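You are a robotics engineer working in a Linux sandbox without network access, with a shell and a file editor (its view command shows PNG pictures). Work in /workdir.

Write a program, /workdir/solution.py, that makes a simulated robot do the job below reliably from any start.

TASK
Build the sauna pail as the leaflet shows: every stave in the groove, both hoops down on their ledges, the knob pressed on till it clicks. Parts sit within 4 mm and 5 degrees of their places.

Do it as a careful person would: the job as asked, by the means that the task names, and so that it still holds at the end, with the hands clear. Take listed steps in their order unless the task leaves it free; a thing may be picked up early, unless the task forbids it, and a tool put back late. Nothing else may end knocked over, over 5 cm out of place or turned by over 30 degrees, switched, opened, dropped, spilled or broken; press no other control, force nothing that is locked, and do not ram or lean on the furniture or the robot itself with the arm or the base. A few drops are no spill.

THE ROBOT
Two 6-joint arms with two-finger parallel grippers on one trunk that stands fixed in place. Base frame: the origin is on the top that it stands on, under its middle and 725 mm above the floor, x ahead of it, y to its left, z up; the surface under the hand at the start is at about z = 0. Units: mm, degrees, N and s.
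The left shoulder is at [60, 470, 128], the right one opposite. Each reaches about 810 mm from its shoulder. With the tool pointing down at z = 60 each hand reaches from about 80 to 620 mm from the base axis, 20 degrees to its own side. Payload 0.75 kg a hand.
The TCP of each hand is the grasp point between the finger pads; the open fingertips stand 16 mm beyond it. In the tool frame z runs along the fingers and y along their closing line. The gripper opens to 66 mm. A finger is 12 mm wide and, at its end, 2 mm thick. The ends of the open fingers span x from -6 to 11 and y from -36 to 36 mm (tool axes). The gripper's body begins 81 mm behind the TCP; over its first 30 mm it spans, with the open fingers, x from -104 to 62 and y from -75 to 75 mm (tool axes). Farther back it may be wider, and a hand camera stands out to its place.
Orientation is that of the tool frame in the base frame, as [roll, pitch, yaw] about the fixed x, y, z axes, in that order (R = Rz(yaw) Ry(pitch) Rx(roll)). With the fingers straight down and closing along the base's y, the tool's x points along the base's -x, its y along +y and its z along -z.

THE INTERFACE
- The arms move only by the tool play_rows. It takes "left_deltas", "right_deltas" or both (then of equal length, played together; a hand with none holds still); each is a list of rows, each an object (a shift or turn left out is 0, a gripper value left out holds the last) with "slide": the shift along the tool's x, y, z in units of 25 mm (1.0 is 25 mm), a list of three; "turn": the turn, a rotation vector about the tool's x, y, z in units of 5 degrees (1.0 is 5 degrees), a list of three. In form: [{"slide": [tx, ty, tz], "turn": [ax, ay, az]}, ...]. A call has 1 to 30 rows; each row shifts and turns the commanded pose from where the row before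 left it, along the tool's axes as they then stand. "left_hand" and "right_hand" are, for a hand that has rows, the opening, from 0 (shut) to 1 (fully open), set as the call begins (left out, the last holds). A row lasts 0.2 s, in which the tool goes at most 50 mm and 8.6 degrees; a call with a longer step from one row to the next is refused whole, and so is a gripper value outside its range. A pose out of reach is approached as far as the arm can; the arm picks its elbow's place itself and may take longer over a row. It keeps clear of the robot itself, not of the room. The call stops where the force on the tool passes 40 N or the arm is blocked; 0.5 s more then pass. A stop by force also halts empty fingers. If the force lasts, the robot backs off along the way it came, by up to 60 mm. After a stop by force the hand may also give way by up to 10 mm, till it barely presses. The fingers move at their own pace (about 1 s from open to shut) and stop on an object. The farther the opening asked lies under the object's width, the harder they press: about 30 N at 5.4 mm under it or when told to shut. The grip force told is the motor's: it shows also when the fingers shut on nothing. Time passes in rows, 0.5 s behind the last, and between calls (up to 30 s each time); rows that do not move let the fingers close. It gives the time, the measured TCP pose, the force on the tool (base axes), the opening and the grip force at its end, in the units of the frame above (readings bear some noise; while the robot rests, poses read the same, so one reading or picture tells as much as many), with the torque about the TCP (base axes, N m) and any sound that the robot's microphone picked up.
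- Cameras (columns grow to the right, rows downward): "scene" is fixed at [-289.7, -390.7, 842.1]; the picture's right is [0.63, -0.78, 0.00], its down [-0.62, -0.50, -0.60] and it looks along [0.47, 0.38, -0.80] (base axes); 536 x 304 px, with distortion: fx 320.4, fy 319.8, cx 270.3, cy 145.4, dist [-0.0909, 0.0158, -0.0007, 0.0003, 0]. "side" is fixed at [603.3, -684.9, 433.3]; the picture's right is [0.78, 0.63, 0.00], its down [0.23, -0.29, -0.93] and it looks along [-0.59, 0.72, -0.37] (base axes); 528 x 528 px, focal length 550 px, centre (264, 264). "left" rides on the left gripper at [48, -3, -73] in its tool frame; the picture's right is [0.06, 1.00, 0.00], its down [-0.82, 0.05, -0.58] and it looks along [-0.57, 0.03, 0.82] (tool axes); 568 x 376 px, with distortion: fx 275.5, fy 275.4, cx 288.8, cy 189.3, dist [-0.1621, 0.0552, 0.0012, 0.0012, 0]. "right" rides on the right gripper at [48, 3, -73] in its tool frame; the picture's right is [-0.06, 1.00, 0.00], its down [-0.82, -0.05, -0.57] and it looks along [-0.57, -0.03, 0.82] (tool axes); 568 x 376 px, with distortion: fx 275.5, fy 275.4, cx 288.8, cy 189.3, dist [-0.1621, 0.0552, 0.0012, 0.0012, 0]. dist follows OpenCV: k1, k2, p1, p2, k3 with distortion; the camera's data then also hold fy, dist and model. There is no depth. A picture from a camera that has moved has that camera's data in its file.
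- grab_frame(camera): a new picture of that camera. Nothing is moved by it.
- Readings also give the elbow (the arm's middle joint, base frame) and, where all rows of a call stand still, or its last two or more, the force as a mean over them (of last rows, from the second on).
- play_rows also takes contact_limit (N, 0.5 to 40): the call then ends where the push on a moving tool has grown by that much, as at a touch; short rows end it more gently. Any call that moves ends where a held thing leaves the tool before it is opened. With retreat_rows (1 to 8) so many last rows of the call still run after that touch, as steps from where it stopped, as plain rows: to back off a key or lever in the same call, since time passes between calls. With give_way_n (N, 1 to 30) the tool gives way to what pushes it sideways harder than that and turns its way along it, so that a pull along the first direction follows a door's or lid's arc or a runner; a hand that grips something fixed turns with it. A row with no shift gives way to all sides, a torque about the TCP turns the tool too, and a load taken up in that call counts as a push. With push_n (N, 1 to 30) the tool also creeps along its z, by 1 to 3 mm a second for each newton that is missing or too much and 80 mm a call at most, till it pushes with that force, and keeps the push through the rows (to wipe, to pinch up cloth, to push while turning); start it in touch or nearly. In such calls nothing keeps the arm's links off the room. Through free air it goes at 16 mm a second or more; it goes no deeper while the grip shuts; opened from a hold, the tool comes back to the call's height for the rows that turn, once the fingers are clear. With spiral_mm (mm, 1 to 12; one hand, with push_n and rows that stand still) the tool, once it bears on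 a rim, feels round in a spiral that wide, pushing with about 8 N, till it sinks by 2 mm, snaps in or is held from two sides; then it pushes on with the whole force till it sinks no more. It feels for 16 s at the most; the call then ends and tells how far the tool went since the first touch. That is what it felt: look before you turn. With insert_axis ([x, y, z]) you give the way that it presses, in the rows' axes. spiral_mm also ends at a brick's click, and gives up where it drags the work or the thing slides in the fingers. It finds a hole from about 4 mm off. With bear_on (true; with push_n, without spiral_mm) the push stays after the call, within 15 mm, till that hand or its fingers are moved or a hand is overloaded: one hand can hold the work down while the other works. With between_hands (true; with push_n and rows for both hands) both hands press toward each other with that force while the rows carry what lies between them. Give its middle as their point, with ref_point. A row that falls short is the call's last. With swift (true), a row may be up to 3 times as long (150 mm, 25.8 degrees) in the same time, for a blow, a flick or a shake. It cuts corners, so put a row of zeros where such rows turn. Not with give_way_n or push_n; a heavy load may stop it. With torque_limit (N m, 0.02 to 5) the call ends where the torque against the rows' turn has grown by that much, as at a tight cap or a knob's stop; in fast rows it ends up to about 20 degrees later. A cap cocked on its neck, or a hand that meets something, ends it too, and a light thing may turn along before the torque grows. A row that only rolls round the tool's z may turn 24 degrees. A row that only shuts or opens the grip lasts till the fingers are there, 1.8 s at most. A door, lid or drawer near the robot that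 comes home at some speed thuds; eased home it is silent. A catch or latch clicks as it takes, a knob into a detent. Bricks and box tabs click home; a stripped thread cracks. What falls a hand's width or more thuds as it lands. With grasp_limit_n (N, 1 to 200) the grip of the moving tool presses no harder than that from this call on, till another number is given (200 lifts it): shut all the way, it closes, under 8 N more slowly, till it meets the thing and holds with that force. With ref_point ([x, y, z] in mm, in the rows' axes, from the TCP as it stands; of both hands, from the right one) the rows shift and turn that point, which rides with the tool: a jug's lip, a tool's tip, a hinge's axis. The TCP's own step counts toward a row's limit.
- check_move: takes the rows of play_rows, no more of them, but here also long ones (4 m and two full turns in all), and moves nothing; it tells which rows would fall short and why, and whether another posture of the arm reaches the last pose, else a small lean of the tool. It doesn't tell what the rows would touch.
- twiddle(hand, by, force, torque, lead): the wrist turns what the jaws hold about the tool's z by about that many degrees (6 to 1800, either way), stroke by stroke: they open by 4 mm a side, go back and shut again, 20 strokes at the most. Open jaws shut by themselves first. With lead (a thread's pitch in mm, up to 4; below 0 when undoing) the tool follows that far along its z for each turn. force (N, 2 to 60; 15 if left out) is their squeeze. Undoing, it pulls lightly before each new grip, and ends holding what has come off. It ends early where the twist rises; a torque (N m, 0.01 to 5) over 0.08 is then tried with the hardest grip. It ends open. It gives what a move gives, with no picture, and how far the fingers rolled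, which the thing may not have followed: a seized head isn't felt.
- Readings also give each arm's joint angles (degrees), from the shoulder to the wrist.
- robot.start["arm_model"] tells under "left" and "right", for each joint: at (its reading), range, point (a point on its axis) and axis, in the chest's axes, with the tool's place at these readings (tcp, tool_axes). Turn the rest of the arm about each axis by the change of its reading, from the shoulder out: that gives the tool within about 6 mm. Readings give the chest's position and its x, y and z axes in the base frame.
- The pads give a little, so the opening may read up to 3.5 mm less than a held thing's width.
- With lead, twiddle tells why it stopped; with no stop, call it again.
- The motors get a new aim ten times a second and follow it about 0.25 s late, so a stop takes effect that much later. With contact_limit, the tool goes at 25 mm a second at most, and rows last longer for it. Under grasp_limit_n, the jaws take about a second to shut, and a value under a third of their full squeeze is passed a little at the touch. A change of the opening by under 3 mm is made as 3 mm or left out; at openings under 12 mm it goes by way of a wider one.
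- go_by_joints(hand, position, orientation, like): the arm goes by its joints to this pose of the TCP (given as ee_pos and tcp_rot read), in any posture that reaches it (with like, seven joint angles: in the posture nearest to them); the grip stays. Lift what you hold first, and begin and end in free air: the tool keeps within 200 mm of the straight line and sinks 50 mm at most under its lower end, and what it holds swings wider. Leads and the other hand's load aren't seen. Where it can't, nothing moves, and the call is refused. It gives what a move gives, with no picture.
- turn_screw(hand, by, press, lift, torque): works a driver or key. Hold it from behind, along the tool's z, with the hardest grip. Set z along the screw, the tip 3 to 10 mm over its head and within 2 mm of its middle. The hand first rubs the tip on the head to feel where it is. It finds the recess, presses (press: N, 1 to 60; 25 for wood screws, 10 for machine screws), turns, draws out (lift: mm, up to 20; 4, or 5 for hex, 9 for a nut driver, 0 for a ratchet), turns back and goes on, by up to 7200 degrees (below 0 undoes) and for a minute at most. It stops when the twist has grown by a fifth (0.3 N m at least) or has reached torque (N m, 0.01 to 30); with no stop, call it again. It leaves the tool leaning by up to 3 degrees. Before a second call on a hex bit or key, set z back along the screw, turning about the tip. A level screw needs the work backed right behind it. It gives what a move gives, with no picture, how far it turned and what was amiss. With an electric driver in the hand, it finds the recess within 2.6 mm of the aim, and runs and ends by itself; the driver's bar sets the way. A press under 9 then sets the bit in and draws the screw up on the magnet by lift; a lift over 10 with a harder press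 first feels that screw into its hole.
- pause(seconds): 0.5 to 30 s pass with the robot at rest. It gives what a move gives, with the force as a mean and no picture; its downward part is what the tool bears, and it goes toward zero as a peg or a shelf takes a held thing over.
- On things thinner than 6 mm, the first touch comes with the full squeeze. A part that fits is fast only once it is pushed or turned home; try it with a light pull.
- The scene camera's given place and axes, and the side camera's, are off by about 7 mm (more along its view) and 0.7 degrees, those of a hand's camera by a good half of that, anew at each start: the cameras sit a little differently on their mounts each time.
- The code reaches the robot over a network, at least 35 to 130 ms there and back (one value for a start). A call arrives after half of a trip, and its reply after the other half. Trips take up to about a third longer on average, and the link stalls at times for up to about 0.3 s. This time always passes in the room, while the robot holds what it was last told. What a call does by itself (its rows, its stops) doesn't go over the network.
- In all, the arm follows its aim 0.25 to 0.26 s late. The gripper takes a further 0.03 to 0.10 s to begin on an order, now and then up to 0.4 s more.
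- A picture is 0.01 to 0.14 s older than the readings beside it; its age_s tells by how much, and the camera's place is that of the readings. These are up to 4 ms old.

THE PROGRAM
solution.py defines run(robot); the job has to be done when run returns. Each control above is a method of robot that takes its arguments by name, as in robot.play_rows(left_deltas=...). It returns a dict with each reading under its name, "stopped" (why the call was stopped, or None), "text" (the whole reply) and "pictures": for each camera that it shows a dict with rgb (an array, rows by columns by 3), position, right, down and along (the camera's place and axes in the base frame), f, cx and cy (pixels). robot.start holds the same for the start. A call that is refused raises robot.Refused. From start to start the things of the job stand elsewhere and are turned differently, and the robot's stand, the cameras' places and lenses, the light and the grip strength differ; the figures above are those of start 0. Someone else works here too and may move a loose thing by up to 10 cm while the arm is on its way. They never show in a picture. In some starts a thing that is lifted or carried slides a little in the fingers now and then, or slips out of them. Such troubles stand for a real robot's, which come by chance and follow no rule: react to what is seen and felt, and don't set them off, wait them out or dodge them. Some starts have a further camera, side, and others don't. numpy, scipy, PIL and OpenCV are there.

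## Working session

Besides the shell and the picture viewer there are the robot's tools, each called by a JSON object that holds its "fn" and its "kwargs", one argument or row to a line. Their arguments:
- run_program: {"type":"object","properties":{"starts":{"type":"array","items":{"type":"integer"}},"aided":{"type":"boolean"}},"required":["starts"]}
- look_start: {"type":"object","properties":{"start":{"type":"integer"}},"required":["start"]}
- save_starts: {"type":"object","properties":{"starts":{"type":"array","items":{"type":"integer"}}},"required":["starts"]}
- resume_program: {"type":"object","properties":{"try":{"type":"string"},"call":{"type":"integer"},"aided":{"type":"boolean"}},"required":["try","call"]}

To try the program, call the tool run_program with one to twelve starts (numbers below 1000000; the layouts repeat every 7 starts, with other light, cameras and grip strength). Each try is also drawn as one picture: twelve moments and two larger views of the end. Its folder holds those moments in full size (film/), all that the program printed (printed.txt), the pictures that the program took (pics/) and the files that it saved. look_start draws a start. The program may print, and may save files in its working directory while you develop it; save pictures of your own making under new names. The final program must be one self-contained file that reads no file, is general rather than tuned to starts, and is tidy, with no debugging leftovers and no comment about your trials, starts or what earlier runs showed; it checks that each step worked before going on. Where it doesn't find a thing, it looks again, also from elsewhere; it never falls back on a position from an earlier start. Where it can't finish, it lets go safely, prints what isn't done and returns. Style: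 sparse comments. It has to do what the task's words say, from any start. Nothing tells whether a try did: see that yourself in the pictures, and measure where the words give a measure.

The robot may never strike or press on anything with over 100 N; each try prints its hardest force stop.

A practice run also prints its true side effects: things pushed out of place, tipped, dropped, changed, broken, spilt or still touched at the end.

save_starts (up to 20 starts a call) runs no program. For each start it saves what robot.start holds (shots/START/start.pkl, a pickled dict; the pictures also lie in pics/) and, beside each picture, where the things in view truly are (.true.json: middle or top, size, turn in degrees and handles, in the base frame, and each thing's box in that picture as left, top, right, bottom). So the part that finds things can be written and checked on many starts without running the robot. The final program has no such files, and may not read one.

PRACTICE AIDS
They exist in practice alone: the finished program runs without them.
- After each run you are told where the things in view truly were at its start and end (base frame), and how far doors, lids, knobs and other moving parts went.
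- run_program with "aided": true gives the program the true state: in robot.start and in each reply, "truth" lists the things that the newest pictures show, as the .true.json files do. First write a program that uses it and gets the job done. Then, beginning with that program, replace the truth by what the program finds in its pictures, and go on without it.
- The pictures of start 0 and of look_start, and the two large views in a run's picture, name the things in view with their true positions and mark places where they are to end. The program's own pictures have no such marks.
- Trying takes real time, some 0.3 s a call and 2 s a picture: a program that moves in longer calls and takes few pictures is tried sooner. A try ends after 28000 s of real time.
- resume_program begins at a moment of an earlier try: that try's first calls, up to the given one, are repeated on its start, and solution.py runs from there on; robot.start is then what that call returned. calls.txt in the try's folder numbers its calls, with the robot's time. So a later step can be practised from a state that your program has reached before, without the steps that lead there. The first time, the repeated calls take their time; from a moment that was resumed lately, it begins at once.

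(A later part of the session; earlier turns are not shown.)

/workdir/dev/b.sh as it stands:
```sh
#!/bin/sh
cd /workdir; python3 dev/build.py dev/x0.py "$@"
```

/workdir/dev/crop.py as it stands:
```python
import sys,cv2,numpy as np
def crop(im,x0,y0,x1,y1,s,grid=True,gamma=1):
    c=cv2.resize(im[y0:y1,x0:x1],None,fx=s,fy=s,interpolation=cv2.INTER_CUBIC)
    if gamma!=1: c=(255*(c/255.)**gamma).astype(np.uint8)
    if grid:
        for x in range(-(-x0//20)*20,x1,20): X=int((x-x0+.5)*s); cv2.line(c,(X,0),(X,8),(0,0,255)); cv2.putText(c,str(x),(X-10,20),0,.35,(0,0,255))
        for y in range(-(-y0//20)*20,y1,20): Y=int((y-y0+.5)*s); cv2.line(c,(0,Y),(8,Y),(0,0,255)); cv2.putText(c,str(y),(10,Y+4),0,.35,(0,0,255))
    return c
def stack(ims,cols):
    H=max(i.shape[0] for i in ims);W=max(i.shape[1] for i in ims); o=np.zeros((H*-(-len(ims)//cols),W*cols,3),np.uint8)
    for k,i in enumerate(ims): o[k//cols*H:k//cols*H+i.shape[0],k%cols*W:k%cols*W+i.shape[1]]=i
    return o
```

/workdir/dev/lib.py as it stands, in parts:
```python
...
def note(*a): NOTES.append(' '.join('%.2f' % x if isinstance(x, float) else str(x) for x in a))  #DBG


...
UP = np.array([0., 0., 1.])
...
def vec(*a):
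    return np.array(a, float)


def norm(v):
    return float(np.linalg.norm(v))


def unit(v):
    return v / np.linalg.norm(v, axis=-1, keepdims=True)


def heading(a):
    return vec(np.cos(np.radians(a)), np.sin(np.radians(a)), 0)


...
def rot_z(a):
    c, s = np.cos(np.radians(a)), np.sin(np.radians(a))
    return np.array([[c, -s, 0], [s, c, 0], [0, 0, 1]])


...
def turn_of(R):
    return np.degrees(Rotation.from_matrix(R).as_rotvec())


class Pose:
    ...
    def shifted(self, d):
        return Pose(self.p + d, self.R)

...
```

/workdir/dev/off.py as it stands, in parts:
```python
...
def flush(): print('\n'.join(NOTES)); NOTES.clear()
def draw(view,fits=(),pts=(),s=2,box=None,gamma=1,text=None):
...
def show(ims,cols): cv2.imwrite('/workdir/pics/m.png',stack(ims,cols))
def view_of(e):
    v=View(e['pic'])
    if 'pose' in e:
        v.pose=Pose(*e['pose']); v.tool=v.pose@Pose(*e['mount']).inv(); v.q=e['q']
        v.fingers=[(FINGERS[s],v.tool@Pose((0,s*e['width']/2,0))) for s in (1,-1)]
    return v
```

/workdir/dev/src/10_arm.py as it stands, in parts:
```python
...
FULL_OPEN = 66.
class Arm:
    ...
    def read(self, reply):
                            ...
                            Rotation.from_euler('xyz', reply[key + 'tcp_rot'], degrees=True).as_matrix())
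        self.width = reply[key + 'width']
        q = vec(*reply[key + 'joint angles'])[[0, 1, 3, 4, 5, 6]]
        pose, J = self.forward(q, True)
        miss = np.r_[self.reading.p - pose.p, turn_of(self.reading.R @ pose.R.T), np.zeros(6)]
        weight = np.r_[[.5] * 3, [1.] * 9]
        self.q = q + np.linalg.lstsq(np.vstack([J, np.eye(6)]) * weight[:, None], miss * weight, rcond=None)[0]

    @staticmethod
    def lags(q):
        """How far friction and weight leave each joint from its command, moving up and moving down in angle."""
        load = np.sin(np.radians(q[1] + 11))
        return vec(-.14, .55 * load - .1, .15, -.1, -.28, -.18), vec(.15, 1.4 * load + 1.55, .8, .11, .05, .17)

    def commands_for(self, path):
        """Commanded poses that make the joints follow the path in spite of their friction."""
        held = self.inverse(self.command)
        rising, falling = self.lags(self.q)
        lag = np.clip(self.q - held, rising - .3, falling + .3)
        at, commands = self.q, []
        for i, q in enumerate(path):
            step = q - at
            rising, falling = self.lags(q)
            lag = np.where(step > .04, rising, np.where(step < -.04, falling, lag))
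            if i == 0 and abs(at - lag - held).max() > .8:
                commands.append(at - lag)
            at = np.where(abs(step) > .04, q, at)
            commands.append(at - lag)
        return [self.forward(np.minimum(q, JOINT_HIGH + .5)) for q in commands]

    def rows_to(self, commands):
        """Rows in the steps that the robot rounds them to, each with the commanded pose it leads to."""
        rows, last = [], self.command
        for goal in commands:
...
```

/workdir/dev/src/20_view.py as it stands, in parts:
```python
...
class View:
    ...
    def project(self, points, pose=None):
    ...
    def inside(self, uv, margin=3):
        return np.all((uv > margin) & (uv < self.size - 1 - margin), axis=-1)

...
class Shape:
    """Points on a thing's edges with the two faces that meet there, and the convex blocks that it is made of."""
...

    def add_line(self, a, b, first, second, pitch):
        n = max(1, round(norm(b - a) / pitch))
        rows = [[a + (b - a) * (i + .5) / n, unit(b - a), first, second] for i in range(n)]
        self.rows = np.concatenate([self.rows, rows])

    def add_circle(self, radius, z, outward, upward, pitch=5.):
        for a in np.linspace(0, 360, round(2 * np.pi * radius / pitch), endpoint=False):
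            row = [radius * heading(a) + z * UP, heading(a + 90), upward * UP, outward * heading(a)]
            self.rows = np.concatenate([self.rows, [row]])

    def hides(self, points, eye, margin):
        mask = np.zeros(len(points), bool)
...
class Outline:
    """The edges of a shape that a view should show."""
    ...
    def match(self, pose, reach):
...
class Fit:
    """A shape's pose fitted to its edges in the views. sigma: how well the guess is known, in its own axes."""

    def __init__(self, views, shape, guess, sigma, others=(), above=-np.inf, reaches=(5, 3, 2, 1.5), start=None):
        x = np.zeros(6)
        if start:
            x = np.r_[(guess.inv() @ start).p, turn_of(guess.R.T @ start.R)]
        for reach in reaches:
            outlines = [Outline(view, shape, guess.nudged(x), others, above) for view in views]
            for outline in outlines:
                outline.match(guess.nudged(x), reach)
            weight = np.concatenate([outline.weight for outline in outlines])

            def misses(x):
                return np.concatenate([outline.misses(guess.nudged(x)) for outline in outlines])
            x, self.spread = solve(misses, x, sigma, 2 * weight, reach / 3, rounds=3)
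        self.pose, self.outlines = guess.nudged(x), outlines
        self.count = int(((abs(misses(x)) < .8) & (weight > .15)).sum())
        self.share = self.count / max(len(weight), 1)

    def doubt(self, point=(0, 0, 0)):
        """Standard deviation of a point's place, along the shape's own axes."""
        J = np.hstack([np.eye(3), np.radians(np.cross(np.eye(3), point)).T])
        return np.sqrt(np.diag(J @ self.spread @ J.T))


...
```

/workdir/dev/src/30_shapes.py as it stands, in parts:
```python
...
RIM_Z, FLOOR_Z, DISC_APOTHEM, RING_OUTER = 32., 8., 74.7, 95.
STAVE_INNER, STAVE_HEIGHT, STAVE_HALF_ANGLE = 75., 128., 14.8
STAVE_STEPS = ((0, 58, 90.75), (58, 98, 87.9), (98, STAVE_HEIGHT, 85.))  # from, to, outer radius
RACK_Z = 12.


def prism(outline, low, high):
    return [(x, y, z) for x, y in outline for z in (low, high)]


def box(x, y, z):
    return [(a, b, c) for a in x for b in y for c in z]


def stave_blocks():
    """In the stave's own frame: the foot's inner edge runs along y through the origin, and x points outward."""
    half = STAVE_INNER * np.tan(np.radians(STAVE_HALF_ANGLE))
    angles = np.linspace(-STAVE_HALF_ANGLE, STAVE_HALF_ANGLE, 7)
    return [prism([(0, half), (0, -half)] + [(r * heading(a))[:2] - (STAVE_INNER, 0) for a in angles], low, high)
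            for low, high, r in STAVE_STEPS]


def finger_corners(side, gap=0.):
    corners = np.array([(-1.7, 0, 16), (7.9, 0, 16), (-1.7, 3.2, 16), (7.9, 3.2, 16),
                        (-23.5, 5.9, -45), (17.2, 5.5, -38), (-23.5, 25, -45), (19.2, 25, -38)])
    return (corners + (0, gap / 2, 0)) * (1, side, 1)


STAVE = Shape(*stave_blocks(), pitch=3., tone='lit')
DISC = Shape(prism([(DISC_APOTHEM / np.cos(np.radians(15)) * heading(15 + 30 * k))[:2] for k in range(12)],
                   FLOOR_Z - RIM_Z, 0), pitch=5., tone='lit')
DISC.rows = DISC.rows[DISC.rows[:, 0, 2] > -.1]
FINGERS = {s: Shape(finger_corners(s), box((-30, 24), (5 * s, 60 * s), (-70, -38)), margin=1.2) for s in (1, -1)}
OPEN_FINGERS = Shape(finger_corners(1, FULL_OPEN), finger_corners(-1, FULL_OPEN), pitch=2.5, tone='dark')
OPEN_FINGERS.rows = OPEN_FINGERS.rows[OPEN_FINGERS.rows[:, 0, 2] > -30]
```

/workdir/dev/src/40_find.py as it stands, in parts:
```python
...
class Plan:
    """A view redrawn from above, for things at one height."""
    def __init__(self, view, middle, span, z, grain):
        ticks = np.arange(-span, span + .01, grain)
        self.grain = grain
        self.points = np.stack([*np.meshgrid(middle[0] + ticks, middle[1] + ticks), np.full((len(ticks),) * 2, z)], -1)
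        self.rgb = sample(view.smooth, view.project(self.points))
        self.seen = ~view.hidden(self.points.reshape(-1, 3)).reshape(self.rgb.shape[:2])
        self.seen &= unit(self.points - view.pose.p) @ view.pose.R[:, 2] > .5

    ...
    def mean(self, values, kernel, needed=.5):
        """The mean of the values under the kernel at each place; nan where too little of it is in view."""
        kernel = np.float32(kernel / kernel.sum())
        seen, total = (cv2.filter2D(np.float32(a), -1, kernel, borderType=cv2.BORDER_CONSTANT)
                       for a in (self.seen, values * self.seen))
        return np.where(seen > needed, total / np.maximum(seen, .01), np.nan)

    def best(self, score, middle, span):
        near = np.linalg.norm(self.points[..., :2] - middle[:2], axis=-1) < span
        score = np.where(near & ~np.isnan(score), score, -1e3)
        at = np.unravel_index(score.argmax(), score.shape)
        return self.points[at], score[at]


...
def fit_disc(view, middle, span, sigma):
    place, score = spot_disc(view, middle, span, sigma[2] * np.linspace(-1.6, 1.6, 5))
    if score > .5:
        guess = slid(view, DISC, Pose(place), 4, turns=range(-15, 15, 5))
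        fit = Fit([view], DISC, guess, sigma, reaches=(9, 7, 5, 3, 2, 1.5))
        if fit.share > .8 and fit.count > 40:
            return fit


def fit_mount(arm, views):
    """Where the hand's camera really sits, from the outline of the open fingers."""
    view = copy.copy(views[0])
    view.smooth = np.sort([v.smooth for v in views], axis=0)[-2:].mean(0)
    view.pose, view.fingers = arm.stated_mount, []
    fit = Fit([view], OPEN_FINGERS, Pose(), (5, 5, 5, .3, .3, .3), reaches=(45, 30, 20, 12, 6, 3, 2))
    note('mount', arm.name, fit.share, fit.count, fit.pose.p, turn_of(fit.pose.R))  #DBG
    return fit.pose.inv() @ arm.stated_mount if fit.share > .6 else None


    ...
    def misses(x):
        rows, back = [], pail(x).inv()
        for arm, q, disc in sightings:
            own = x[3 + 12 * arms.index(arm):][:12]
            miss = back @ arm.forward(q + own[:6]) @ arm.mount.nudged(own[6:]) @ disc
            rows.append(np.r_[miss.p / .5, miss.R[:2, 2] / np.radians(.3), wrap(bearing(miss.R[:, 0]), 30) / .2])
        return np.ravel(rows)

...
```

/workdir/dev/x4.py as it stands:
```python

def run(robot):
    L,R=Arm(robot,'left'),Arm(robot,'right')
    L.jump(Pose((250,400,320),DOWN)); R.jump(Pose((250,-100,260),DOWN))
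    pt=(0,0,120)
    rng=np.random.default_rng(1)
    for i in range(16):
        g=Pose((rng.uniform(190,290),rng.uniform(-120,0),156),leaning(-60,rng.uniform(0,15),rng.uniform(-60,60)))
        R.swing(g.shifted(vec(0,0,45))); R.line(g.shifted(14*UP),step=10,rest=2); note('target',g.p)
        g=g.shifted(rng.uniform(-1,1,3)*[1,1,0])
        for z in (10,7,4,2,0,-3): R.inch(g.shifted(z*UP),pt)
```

View /workdir/pics/m.png

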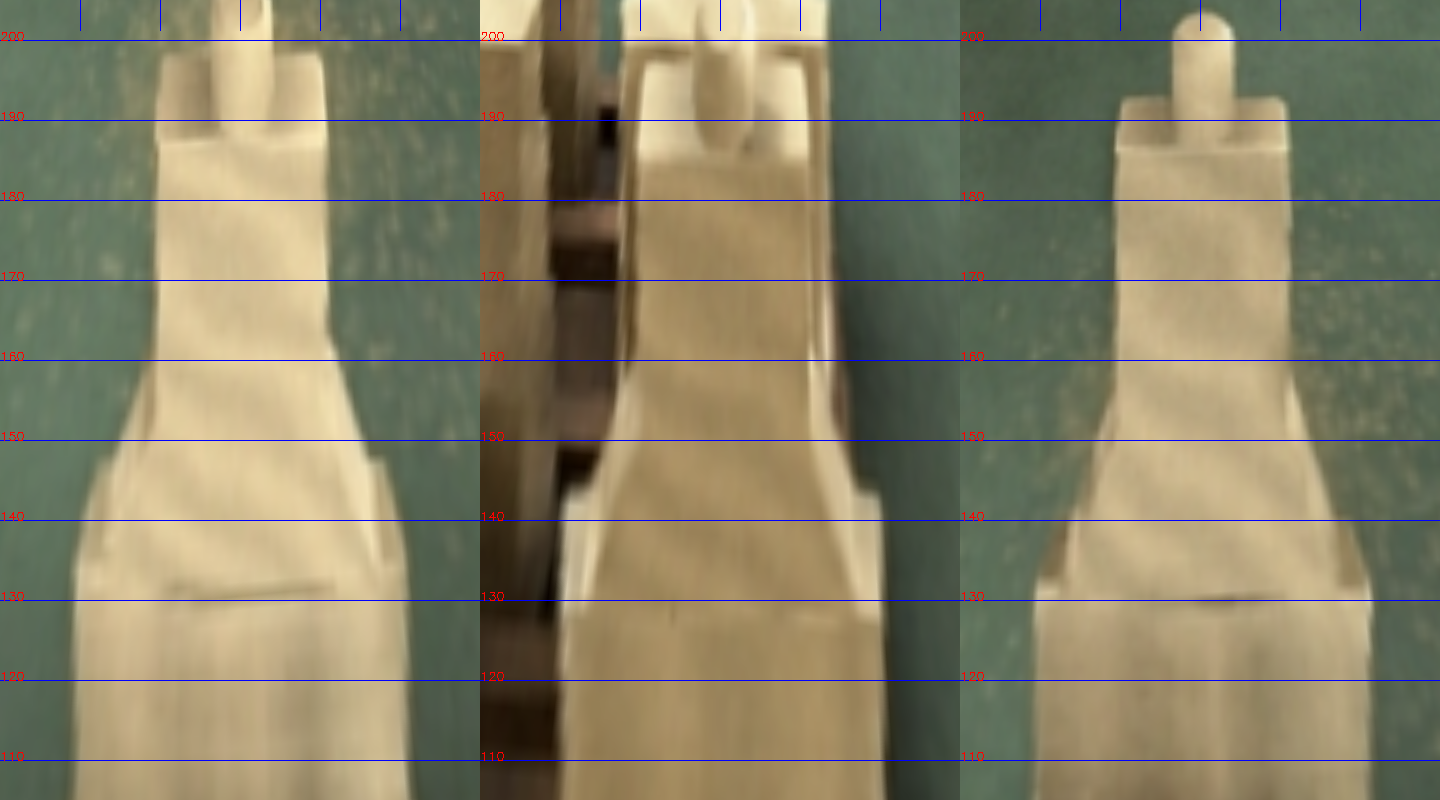

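```bash
cd /workdir; ls runs/013_start1/pics/*right.png | tail -6; python3 - <<'E'
import sys,glob; sys.path.insert(0,'dev')
from crop import *
R=sorted(glob.glob('runs/013_start1/pics/*right.png'))[-5:]
ims=[cv2.imread(f) for f in R]
l=cv2.imread('runs/013_start1/pics/066_left.png')
cv2.imwrite('pics/m.png',stack([ims[0],ims[1],crop(l,190,25,379,150,3),ims[2],crop(ims[3],220,100,362,194,4),crop(ims[4],200,115,389,240,3)],3))
E
```

```text
runs/013_start1/pics/033_right.png
runs/013_start1/pics/072_right.png
runs/013_start1/pics/076_right.png
runs/013_start1/pics/078_right.png
runs/013_start1/pics/082_right.png
runs/013_start1/pics/084_right.png
```

View /workdir/pics/m.png

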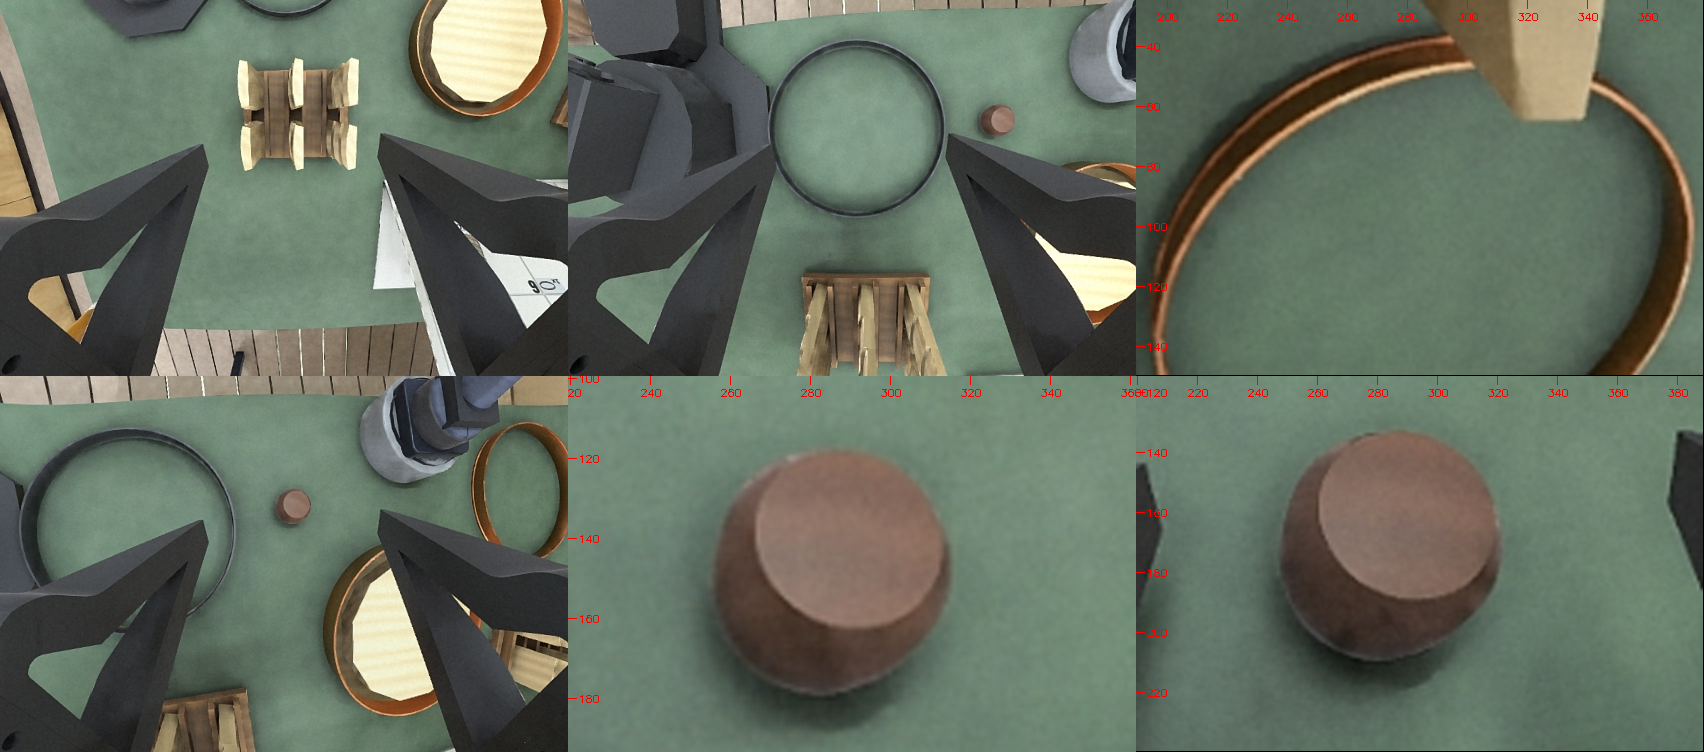

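```bash
cd /workdir; python3 - <<'E'
import pickle
s=pickle.load(open('shots/0/start.pkl','rb')); print(s['arm_model']['left']['range'], s['arm_model']['left']['at']); print(s.keys())
E
for r in 002_start3 003_start0 005_start0 006_start3 007_start0; do echo == $r; grep -i "reach\|short\|body\|itself" runs/$r/printed.txt | cut -c1-260 | head -8; done
```

```text
[[-175.0, 175.0], [-104.0, 70.0], [0.0, 0.0], [2.0, 178.0], [-175.0, 175.0], [-105.0, 126.0], [-175.0, 175.0]] [61.66, 28.48, 0.0, 42.35, 0.01, 109.88, 61.58]
dict_keys(['stopped', 'text', 'clock', 'left_ee_pos', 'left_tcp_rot', 'left_force', 'left_ft_torque', 'left_width', 'left_finger_force', 'left_joint angles', 'left_elbow', 'right_ee_pos', 'right_tcp_rot', 'right_force', 'right_ft_torque', 'right_width', 'right_finger_force', 'right_joint angles', 'right_elbow', 'chest position', 'chest axes', 'pictures', 'arm_model'])
== 002_start3
== 003_start0
== 005_start0
== 006_start3
(75, -27, 60) right hand would fall short: row 1 (row 1: the arm would meet the robot's body; short by 144.0 mm and 0.0 degrees; no clear posture reaches the last pose from here; it does with the tool turned by [0.0, 30.0, 0.0] degrees about the base axes)
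(0, -117, 20) right hand would fall short: row 1 (row 1: the arm would meet the robot's body; short by 196.0 mm and 0.0 degrees; no clear posture reaches the last pose from here)
(60, -130, 20) right hand would fall short: row 1 (row 1: the arm would meet the robot's body; short by 129.0 mm and 0.0 degrees; no clear posture reaches the last pose from here; it does with the tool turned by [0.0, 30.0, 0.0] degrees about the base axes)
(23, -170, 20) right hand would fall short: row 1 (row 1: the arm would meet the robot's body; short by 158.0 mm and 0.0 degrees; no clear posture reaches the last pose from here)
(110, -260, 20) every row is in reach
== 007_start0grep: runs/002_start3/printed.txt: No such file or directory
```

```bash
cd /workdir; cut -c1-330 runs/006_start3/printed.txt | head -60; cat runs/007_start0/printed.txt | cut -c1-250 | head -50
```

```text
0 15  160   100   120   130   150   160   180 
0 60  140   100   120   130   150   160   180 
0 120   80   100   120   130   150   160   180 
0 240   90   100   120   130   150   160   230t
25 15  140    10    30    50    60    80    90 
25 60  130    10    30    50    60    80    90 
25 120    0    20    30    50    60    80   230t
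25 240    0    20    30    50    60   230j  230j
(75, -27, 60) right hand would fall short: row 1 (row 1: the arm would meet the robot's body; short by 144.0 mm and 0.0 degrees; no clear posture reaches the last pose from here; it does with the tool turned by [0.0, 30.0, 0.0] degrees about the base axes)
(0, -117, 20) right hand would fall short: row 1 (row 1: the arm would meet the robot's body; short by 196.0 mm and 0.0 degrees; no clear posture reaches the last pose from here)
(60, -130, 20) right hand would fall short: row 1 (row 1: the arm would meet the robot's body; short by 129.0 mm and 0.0 degrees; no clear posture reaches the last pose from here; it does with the tool turned by [0.0, 30.0, 0.0] degrees about the base axes)
(23, -170, 20) right hand would fall short: row 1 (row 1: the arm would meet the robot's body; short by 158.0 mm and 0.0 degrees; no clear posture reaches the last pose from here)
(110, -260, 20) every row is in reach
z40 39.9 right t 453.9 dp [ 0.1 -1.9 -0.1] dR [-0.1 -0.   0.2] dq [-0.33 -0.02  0.03 -0.1  -0.01 -0.43] F [1.6, -0.2, 7.4] 
z30 29.9 right t 455.0 dp [ 0.6 -1.6 -0.1] dR [-0.1 -0.1  0.2] dq [-0.33  0.04 -0.06 -0.1   0.02 -0.43] F [2.3, 0.1, 7.8] 
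z20 20.6 right t 456.2 dp [ 0.8 -1.9  0.6] dR [-0.1 -0.1  0.2] dq [-0.33  0.02 -0.08 -0.1   0.06 -0.43] F [2.6, -0.3, 8.2] 
z15 15.9 right t 457.4 dp [ 0.9 -1.7  0.9] dR [-0.1 -0.1  0.2] dq [-0.33 -0.07 -0.21 -0.1   0.18 -0.43] F [1.6, 0.2, 11.6] 
z10 15.6 right t 458.6 dp [ 0.9 -1.7  5.6] dR [-0.1 -0.1  0.1] dq [-0.33 -0.78 -0.43 -0.1   1.11 -0.43] F [-2.3, -0.9, 29.4] 
z5 16.3 right t 459.5 dp [ 0.9  0.1 11.3] dR [ 0.  -0.3  0.2] dq [-0.03 -1.8  -0.73  0.    2.33 -0.23] F [-1.6, 0.5, -1.5] stopped in row 2 (right hand): the force on the tool passed its limit at 47 N (the readings are from after the stop); the comma
z0 15.9 right t 460.7 dp [ 2.1 -0.8 15.9] dR [ 0.  -0.6  0.1] dq [-0.13 -2.55 -1.01 -0.1   2.95 -0.23] F [0.2, 1.0, 16.8] 
z-5 15.5 right t 461.9 dp [ 2.1 -0.8 20.5] dR [ 0.  -0.7  0.1] dq [-0.13 -3.41 -1.17 -0.1   3.88 -0.23] F [-9.5, 1.3, 36.5] 
z-10 16.0 right t 462.7 dp [ 2.1 -0.7 26. ] dR [-0.1 -0.8  0.1] dq [-0.03 -4.48 -1.32 -0.3   5.   -0.03] F [-4.2, -1.4, 3.7] stopped in row 2 (right hand): the force on the tool passed its limit at 62 N (the readings are from after the stop); the com
z-20 15.6 right t 463.9 dp [ 2.1 -0.7 35.6] dR [-0.1 -0.9  0.1] dq [-0.03 -6.19 -1.75 -0.3   7.14  0.07] F [-10.7, -2.5, 36.2] 
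z-30 15.8 right t 464.9 dp [ 1.9 -1.1 45.8] dR [ 0.89 -0.71 -1.39] dq [-0.83 -8.06 -2.11  1.2   9.47 -0.33] F [-10.0, -2.2, 15.9] stopped in row 2 (right hand): the force on the tool passed its limit at 65 N (the readings are from after the stop); th
z-20 18.3 right t 466.1 dp [-2.3 -1.4 38.3] dR [ 0.   0.3 -0.2] dq [-0.33 -6.79 -1.75  0.1   8.84 -0.23] F [0.0, -0.6, -11.5] 
z-10 28.0 right t 467.3 dp [-3.4 -1.5 38. ] dR [ 0.   0.4 -0.1] dq [-0.23 -6.48 -1.92  0.1   8.9  -0.23] F [-1.3, 0.2, -11.8] 
z0 38.1 right t 468.4 dp [-2.6 -1.5 38.1] dR [ 0.   0.5 -0.1] dq [-0.23 -6.15 -2.31  0.1   8.95 -0.23] F [-0.1, -1.5, -11.6] 
z10 47.7 right t 469.6 dp [-3.1 -1.  37.7] dR [0.  0.5 0. ] dq [-0.13 -5.88 -2.53  0.1   8.91 -0.23] F [0.3, -0.8, -10.7] 
z20 57.5 right t 470.8 dp [-3.6 -0.9 37.5] dR [0.  0.5 0. ] dq [-0.13 -5.68 -2.58  0.1   8.76 -0.23] F [0.2, -0.8, -10.8] 
z40 78.2 right t 472.0 dp [-3.7 -1.1 38.2] dR [0.  0.5 0. ] dq [-0.13 -5.12 -3.17  0.1   8.79 -0.23] F [0.4, 0.6, -10.5] 
cl 76.1 right t 473.3 dp [ 0.  -0.4 86.1] dR [ 0.2 -0.8  0. ] dq [ -0.13 -12.98  -6.02   0.1   18.3   -0.23] F [-3.2, -0.8, -3.1] stopped in row 4 (right hand): the force on the tool changed by as much as was asked; the commanded pose now lies on the
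['clock: 473.3', "right joints allow a turn about the tool's z of: [160.0, -180.0]", 'stops so far: 3, the hardest at 65 N', "stopped in row 4 (right hand): the force on the tool changed by as much as was asked; the commanded pose now lies on the row
after right t 474.5 dp [-0.9 -0.3 -6.7] dR [-0.2  1.3 -0. ] dq [ 0.02  1.27  0.08  0.01 -0.13 -0.04] F [0.8, -0.9, -10.0] 
 right t 475.5 dp [ 0.6 -0.5  1.8] dR [-0.1 -0.2 -0.1] dq [-0.03 -0.26 -0.12 -0.1   0.27  0.07] F [1.9, 0.6, 7.5] 
 right t 476.5 dp [ 0.5 -0.5  0.8] dR [-0.  -0.2 -0.1] dq [-0.03 -0.16  0.04 -0.1   0.02  0.07] F [3.5, 0.2, 6.7] 
push 15.9 right t 478.2 dp [  0.9  -0.3 -14.1] dR [-0.  -0.5 -0.3] dq [-0.03  2.04  1.14 -0.1  -3.58  0.27] F [-3.3, -1.2, 3.3] stopped in row 6 (right hand): the force on the tool passed its limit at 47 N (the readings are from after the stop); the 
['clock: 478.2', "right joints allow a turn about the tool's z of: [160.0, -180.0]", 'stops so far: 4, the hardest at 65 N', 'stopped in row 6 (right hand): the force on the tool passed its limit at 47 N (the readings are from after the stop); the co
after right t 479.3 dp [-5.6 -0.7 -8.5] dR [-0.29  1.4   0.1 ] dq [ 0.01  1.07  0.84 -0.01 -0.51 -0.05] F [-0.3, -0.9, -11.4] 
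```

```bash
cd /workdir; python3 - <<'E'
s=open('dev/src/20_view.py').read()
s=s.replace('''    def add_line(self''','''    @staticmethod
    def joined(parts):
        whole = Shape(tone=parts[0][0].tone)
        for shape, pose in parts:
            rows = shape.rows @ pose.R.T
            rows[:, 0] += pose.p
            whole.rows = np.concatenate([whole.rows, rows])
            for block in shape.blocks:
                normals = block[:, :3] @ pose.R.T
                whole.blocks.append(np.c_[normals, block[:, 3] - normals @ pose.p])
        return whole

    def only(self, keep):
        part = copy.copy(self)
        part.rows = self.rows[keep(self.rows[:, 0])]
        return part

    def add_line(self''')
s=s.replace('''            self.rows = np.concatenate([self.rows, [row]])
''','''            self.rows = np.concatenate([self.rows, [row]])
        return self
''')
s=s.replace("""    def __init__(self, views, shape, guess, sigma, others=(), above=-np.inf, reaches=(5, 3, 2, 1.5), start=None):
""","""    def __init__(self, view, shapes, guess, sigma, others=(), above=-np.inf, reaches=(5, 3, 2, 1.5), start=None):
""").replace("for view in views]","for shape in shapes]").replace("""\"\"\"A shape's pose fitted to its edges in the views.""","""\"\"\"A thing's pose fitted to its edges in a view.""")
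open('dev/src/20_view.py','w').write(s)
s=open('dev/src/30_shapes.py').read()
s=s.replace("""DISC.rows = DISC.rows[DISC.rows[:, 0, 2] > -.1]
""","").replace("""FLOOR_Z - RIM_Z, 0), pitch=5., tone='lit')
""","""FLOOR_Z - RIM_Z, 0), pitch=4., tone='lit').only(lambda p: p[:, 2] > -.1)
RING = Shape().add_circle(RING_OUTER, 0, 1, 1)
""").replace("""OPEN_FINGERS = Shape(finger_corners(1, FULL_OPEN), finger_corners(-1, FULL_OPEN), pitch=2.5, tone='dark')
OPEN_FINGERS.rows = OPEN_FINGERS.rows[OPEN_FINGERS.rows[:, 0, 2] > -30]
""","""OPEN_FINGERS = Shape(finger_corners(1, FULL_OPEN), finger_corners(-1, FULL_OPEN),
                     pitch=2.5, tone='dark').only(lambda p: p[:, 2] > -30)
""").replace("""DISC = Shape(""","""HANDLE = Shape(*stave_blocks(), *handle_blocks(), pitch=3., tone='lit')
DISC = Shape(""").replace("""def finger_corners""","""def handle_blocks(wide=17., narrow=11., waist=154., neck=NECK_Z, thick=9., peg=4., peg_x=PEG_X, inner=0.):
    return [box((inner, thick), (-wide, wide), [STAVE_HEIGHT]) + box((inner, thick), (-narrow, narrow), [waist]),
            box((inner, thick), (-narrow, narrow), (waist, neck)),
            prism([(peg * heading(a))[:2] + (peg_x, 0) for a in range(0, 360, 30)], neck, PEG_Z)]


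def finger_corners""").replace("RACK_Z = 12.\n","NECK_Z, PEG_Z, PEG_X = 185., 197., 4.5\nRACK_Z = 12.\n")
open('dev/src/30_shapes.py','w').write(s)
s=open('dev/src/40_find.py').read()
s=s.replace("Fit([view], DISC,","Fit(view, [DISC],").replace("Fit([view], OPEN_FINGERS,","Fit(view, [OPEN_FINGERS],")
s=s.replace('''    def best(self''','''    def match(self, shape, turns, middle, span):
        """Where and how turned the shape's edges in this plane best fit edges that are brighter inside."""
        light = cv2.GaussianBlur(np.log(self.rgb.mean(-1) + 20), (0, 0), 1.3 / self.grain)
        slope = np.stack(np.gradient(light, self.grain)[::-1])
        slope = np.float32(slope / (np.linalg.norm(slope, axis=0) + .03) * self.seen)
        point, _, first, second = shape.rows.transpose(1, 0, 2)
        inward, half = -unit((first + second)[:, :2]), int(np.linalg.norm(point[:, :2], axis=1).max() / self.grain) + 2
        found = []
        for turn in turns:
            R, kernel = rot_z(turn)[:2, :2], np.zeros((2 * half + 1, 2 * half + 1, 2), np.float32)
            column, row = (point[:, :2] @ R.T / self.grain + half).round().astype(int).T
            np.add.at(kernel, (row, column), inward @ R.T / len(point))
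            score = sum(cv2.filter2D(slope[i], -1, kernel[..., i], borderType=cv2.BORDER_CONSTANT) for i in (0, 1))
            found.append((*self.best(score, middle, span), turn))
        place, score, turn = max(found, key=lambda f: f[1])
        return Pose(place, rot_z(turn)), score

    def best(self''')
s=s.replace('''def fit_mount''','''def rack_layout(with_handle):
    """The staves of a rack in its own frame, which lies on their feet and is turned as they are."""
    return [(HANDLE if with_handle and (x, y) == (-50, 30) else STAVE, Pose((x - 5, y, 0)))
            for x in (-50, 0, 50) for y in (30, -30)]


def fit_rack(view, with_handle, middle, span):
    parts = rack_layout(with_handle)
    tops = Shape.joined([part for part in parts if part[0] is STAVE]).only(lambda p: p[:, 2] > STAVE_HEIGHT - .1)
    plan = Plan(view, middle, span + 90, RACK_Z + STAVE_HEIGHT, 1.5)
    pose, score = plan.match(tops, range(-132, -47, 3), middle, span)
    fit = Fit(view, [Shape.joined(parts)], pose.shifted(-STAVE_HEIGHT * UP), (4, 4, 3, .7, .7, 3), above=35)
    note('rack', score, fit.share, fit.count, fit.pose.p, turn_of(fit.pose.R))  #DBG
    if score > .35 and fit.share > .6:
        return fit


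def fit_mount''')
open('dev/src/40_find.py','w').write(s)
E
dev/b.sh dev/x4.py
cat > dev/t4.py <<'E'
from off import *
import time
L=pickle.load(open('runs/013_start1/log.pkl','rb'))
V=[view_of(e) for e in L if e['kind']=='pic' and e['h']=='left'][5:]
W=[view_of(e) for e in L if e['kind']=='pic' and e['h']=='right'][5:]
t=time.time(); F=[fit_rack(v,True,vec(260,220,0),130) for v in V[:6]]; print(time.time()-t); f=fit_rack(W[0],False,vec(260,-240,0),130); flush()
ims=[draw(W[0],[f],s=3,box=(200,30,400,200)),draw(V[5],[F[5]],s=2,box=(200,0,450,300))]
P=dict(wide=17., narrow=11., waist=154., neck=185., thick=9., peg=4., peg_x=4.5, inner=0.)
def cost(P):
    S=Shape(*stave_blocks(),*handle_blocks(**P),pitch=1.,tone=None).only(lambda p:p[:,2]>129); c=[]
    for v,f in zip(V[1:6],F[1:6]):
        pose=f.pose@rack_layout(True)[0][1]; o=Outline(v,S,pose); o.match(pose,2.5); c+=list(np.minimum(abs(o.misses(pose)),1.5)[o.weight>.3])
    return np.mean(c)
best=cost(P)
for step in (1,.5,.5,.25):
    for k in P:
        for d in (step,-step):
            while True:
                Q={**P,k:P[k]+d*(2 if k=='waist' else 1)}; c=cost(Q)
                if c>=best: break
                P,best=Q,c
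    print(best,P)
S=Shape(*stave_blocks(),*handle_blocks(**P),pitch=1.5,tone=None)
for i in (2,3,4):
    v,f=V[i],F[i]; pose=f.pose@rack_layout(True)[0][1]; u=v.project(pose((4,0,160))); ims.append(draw(v,pts=[pose(Outline(v,S,pose).points)],s=4,box=(u[0]-60,u[1]-60,u[0]+60,u[1]+60)))
show(ims,3)
E
python3 dev/t4.py
```

```text
3.806816339492798
rack 0.39689633 0.36 222 [334.27 174.93  12.53] [   0.19   -0.63 -105.54]
rack 0.59375155 0.83 547 [276.   191.27  11.67] [  -0.03   -0.45 -105.4 ]
rack 0.58800673 0.83 550 [276.6  192.81  12.47] [   0.44   -0.07 -105.36]
rack 0.6868657 0.86 602 [275.98 193.22  13.14] [   0.4    -0.1  -105.43]
rack 0.71211755 0.78 542 [275.79 191.53  12.34] [   0.06   -0.33 -105.33]
rack 0.6473535 0.82 596 [275.63 191.58  12.45] [   0.03   -0.35 -105.28]
rack 0.77385366 0.79 379 [ 289.48 -282.15   12.01] [ -0.29  -0.14 -92.33]
0.47541836741788185 {'wide': 17.0, 'narrow': 11.0, 'waist': 150.0, 'neck': 185.0, 'thick': 8.0, 'peg': 4.0, 'peg_x': 4.5, 'inner': 0.0}
0.4492965157126917 {'wide': 17.5, 'narrow': 11.0, 'waist': 149.0, 'neck': 185.0, 'thick': 8.5, 'peg': 4.0, 'peg_x': 4.5, 'inner': 0.0}
0.4436812641812353 {'wide': 17.5, 'narrow': 11.0, 'waist': 150.0, 'neck': 185.0, 'thick': 8.5, 'peg': 4.0, 'peg_x': 4.5, 'inner': 0.0}
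0.4378869566476431 {'wide': 17.5, 'narrow': 11.0, 'waist': 150.0, 'neck': 184.75, 'thick': 8.5, 'peg': 4.0, 'peg_x': 4.75, 'inner': 0.0}
```

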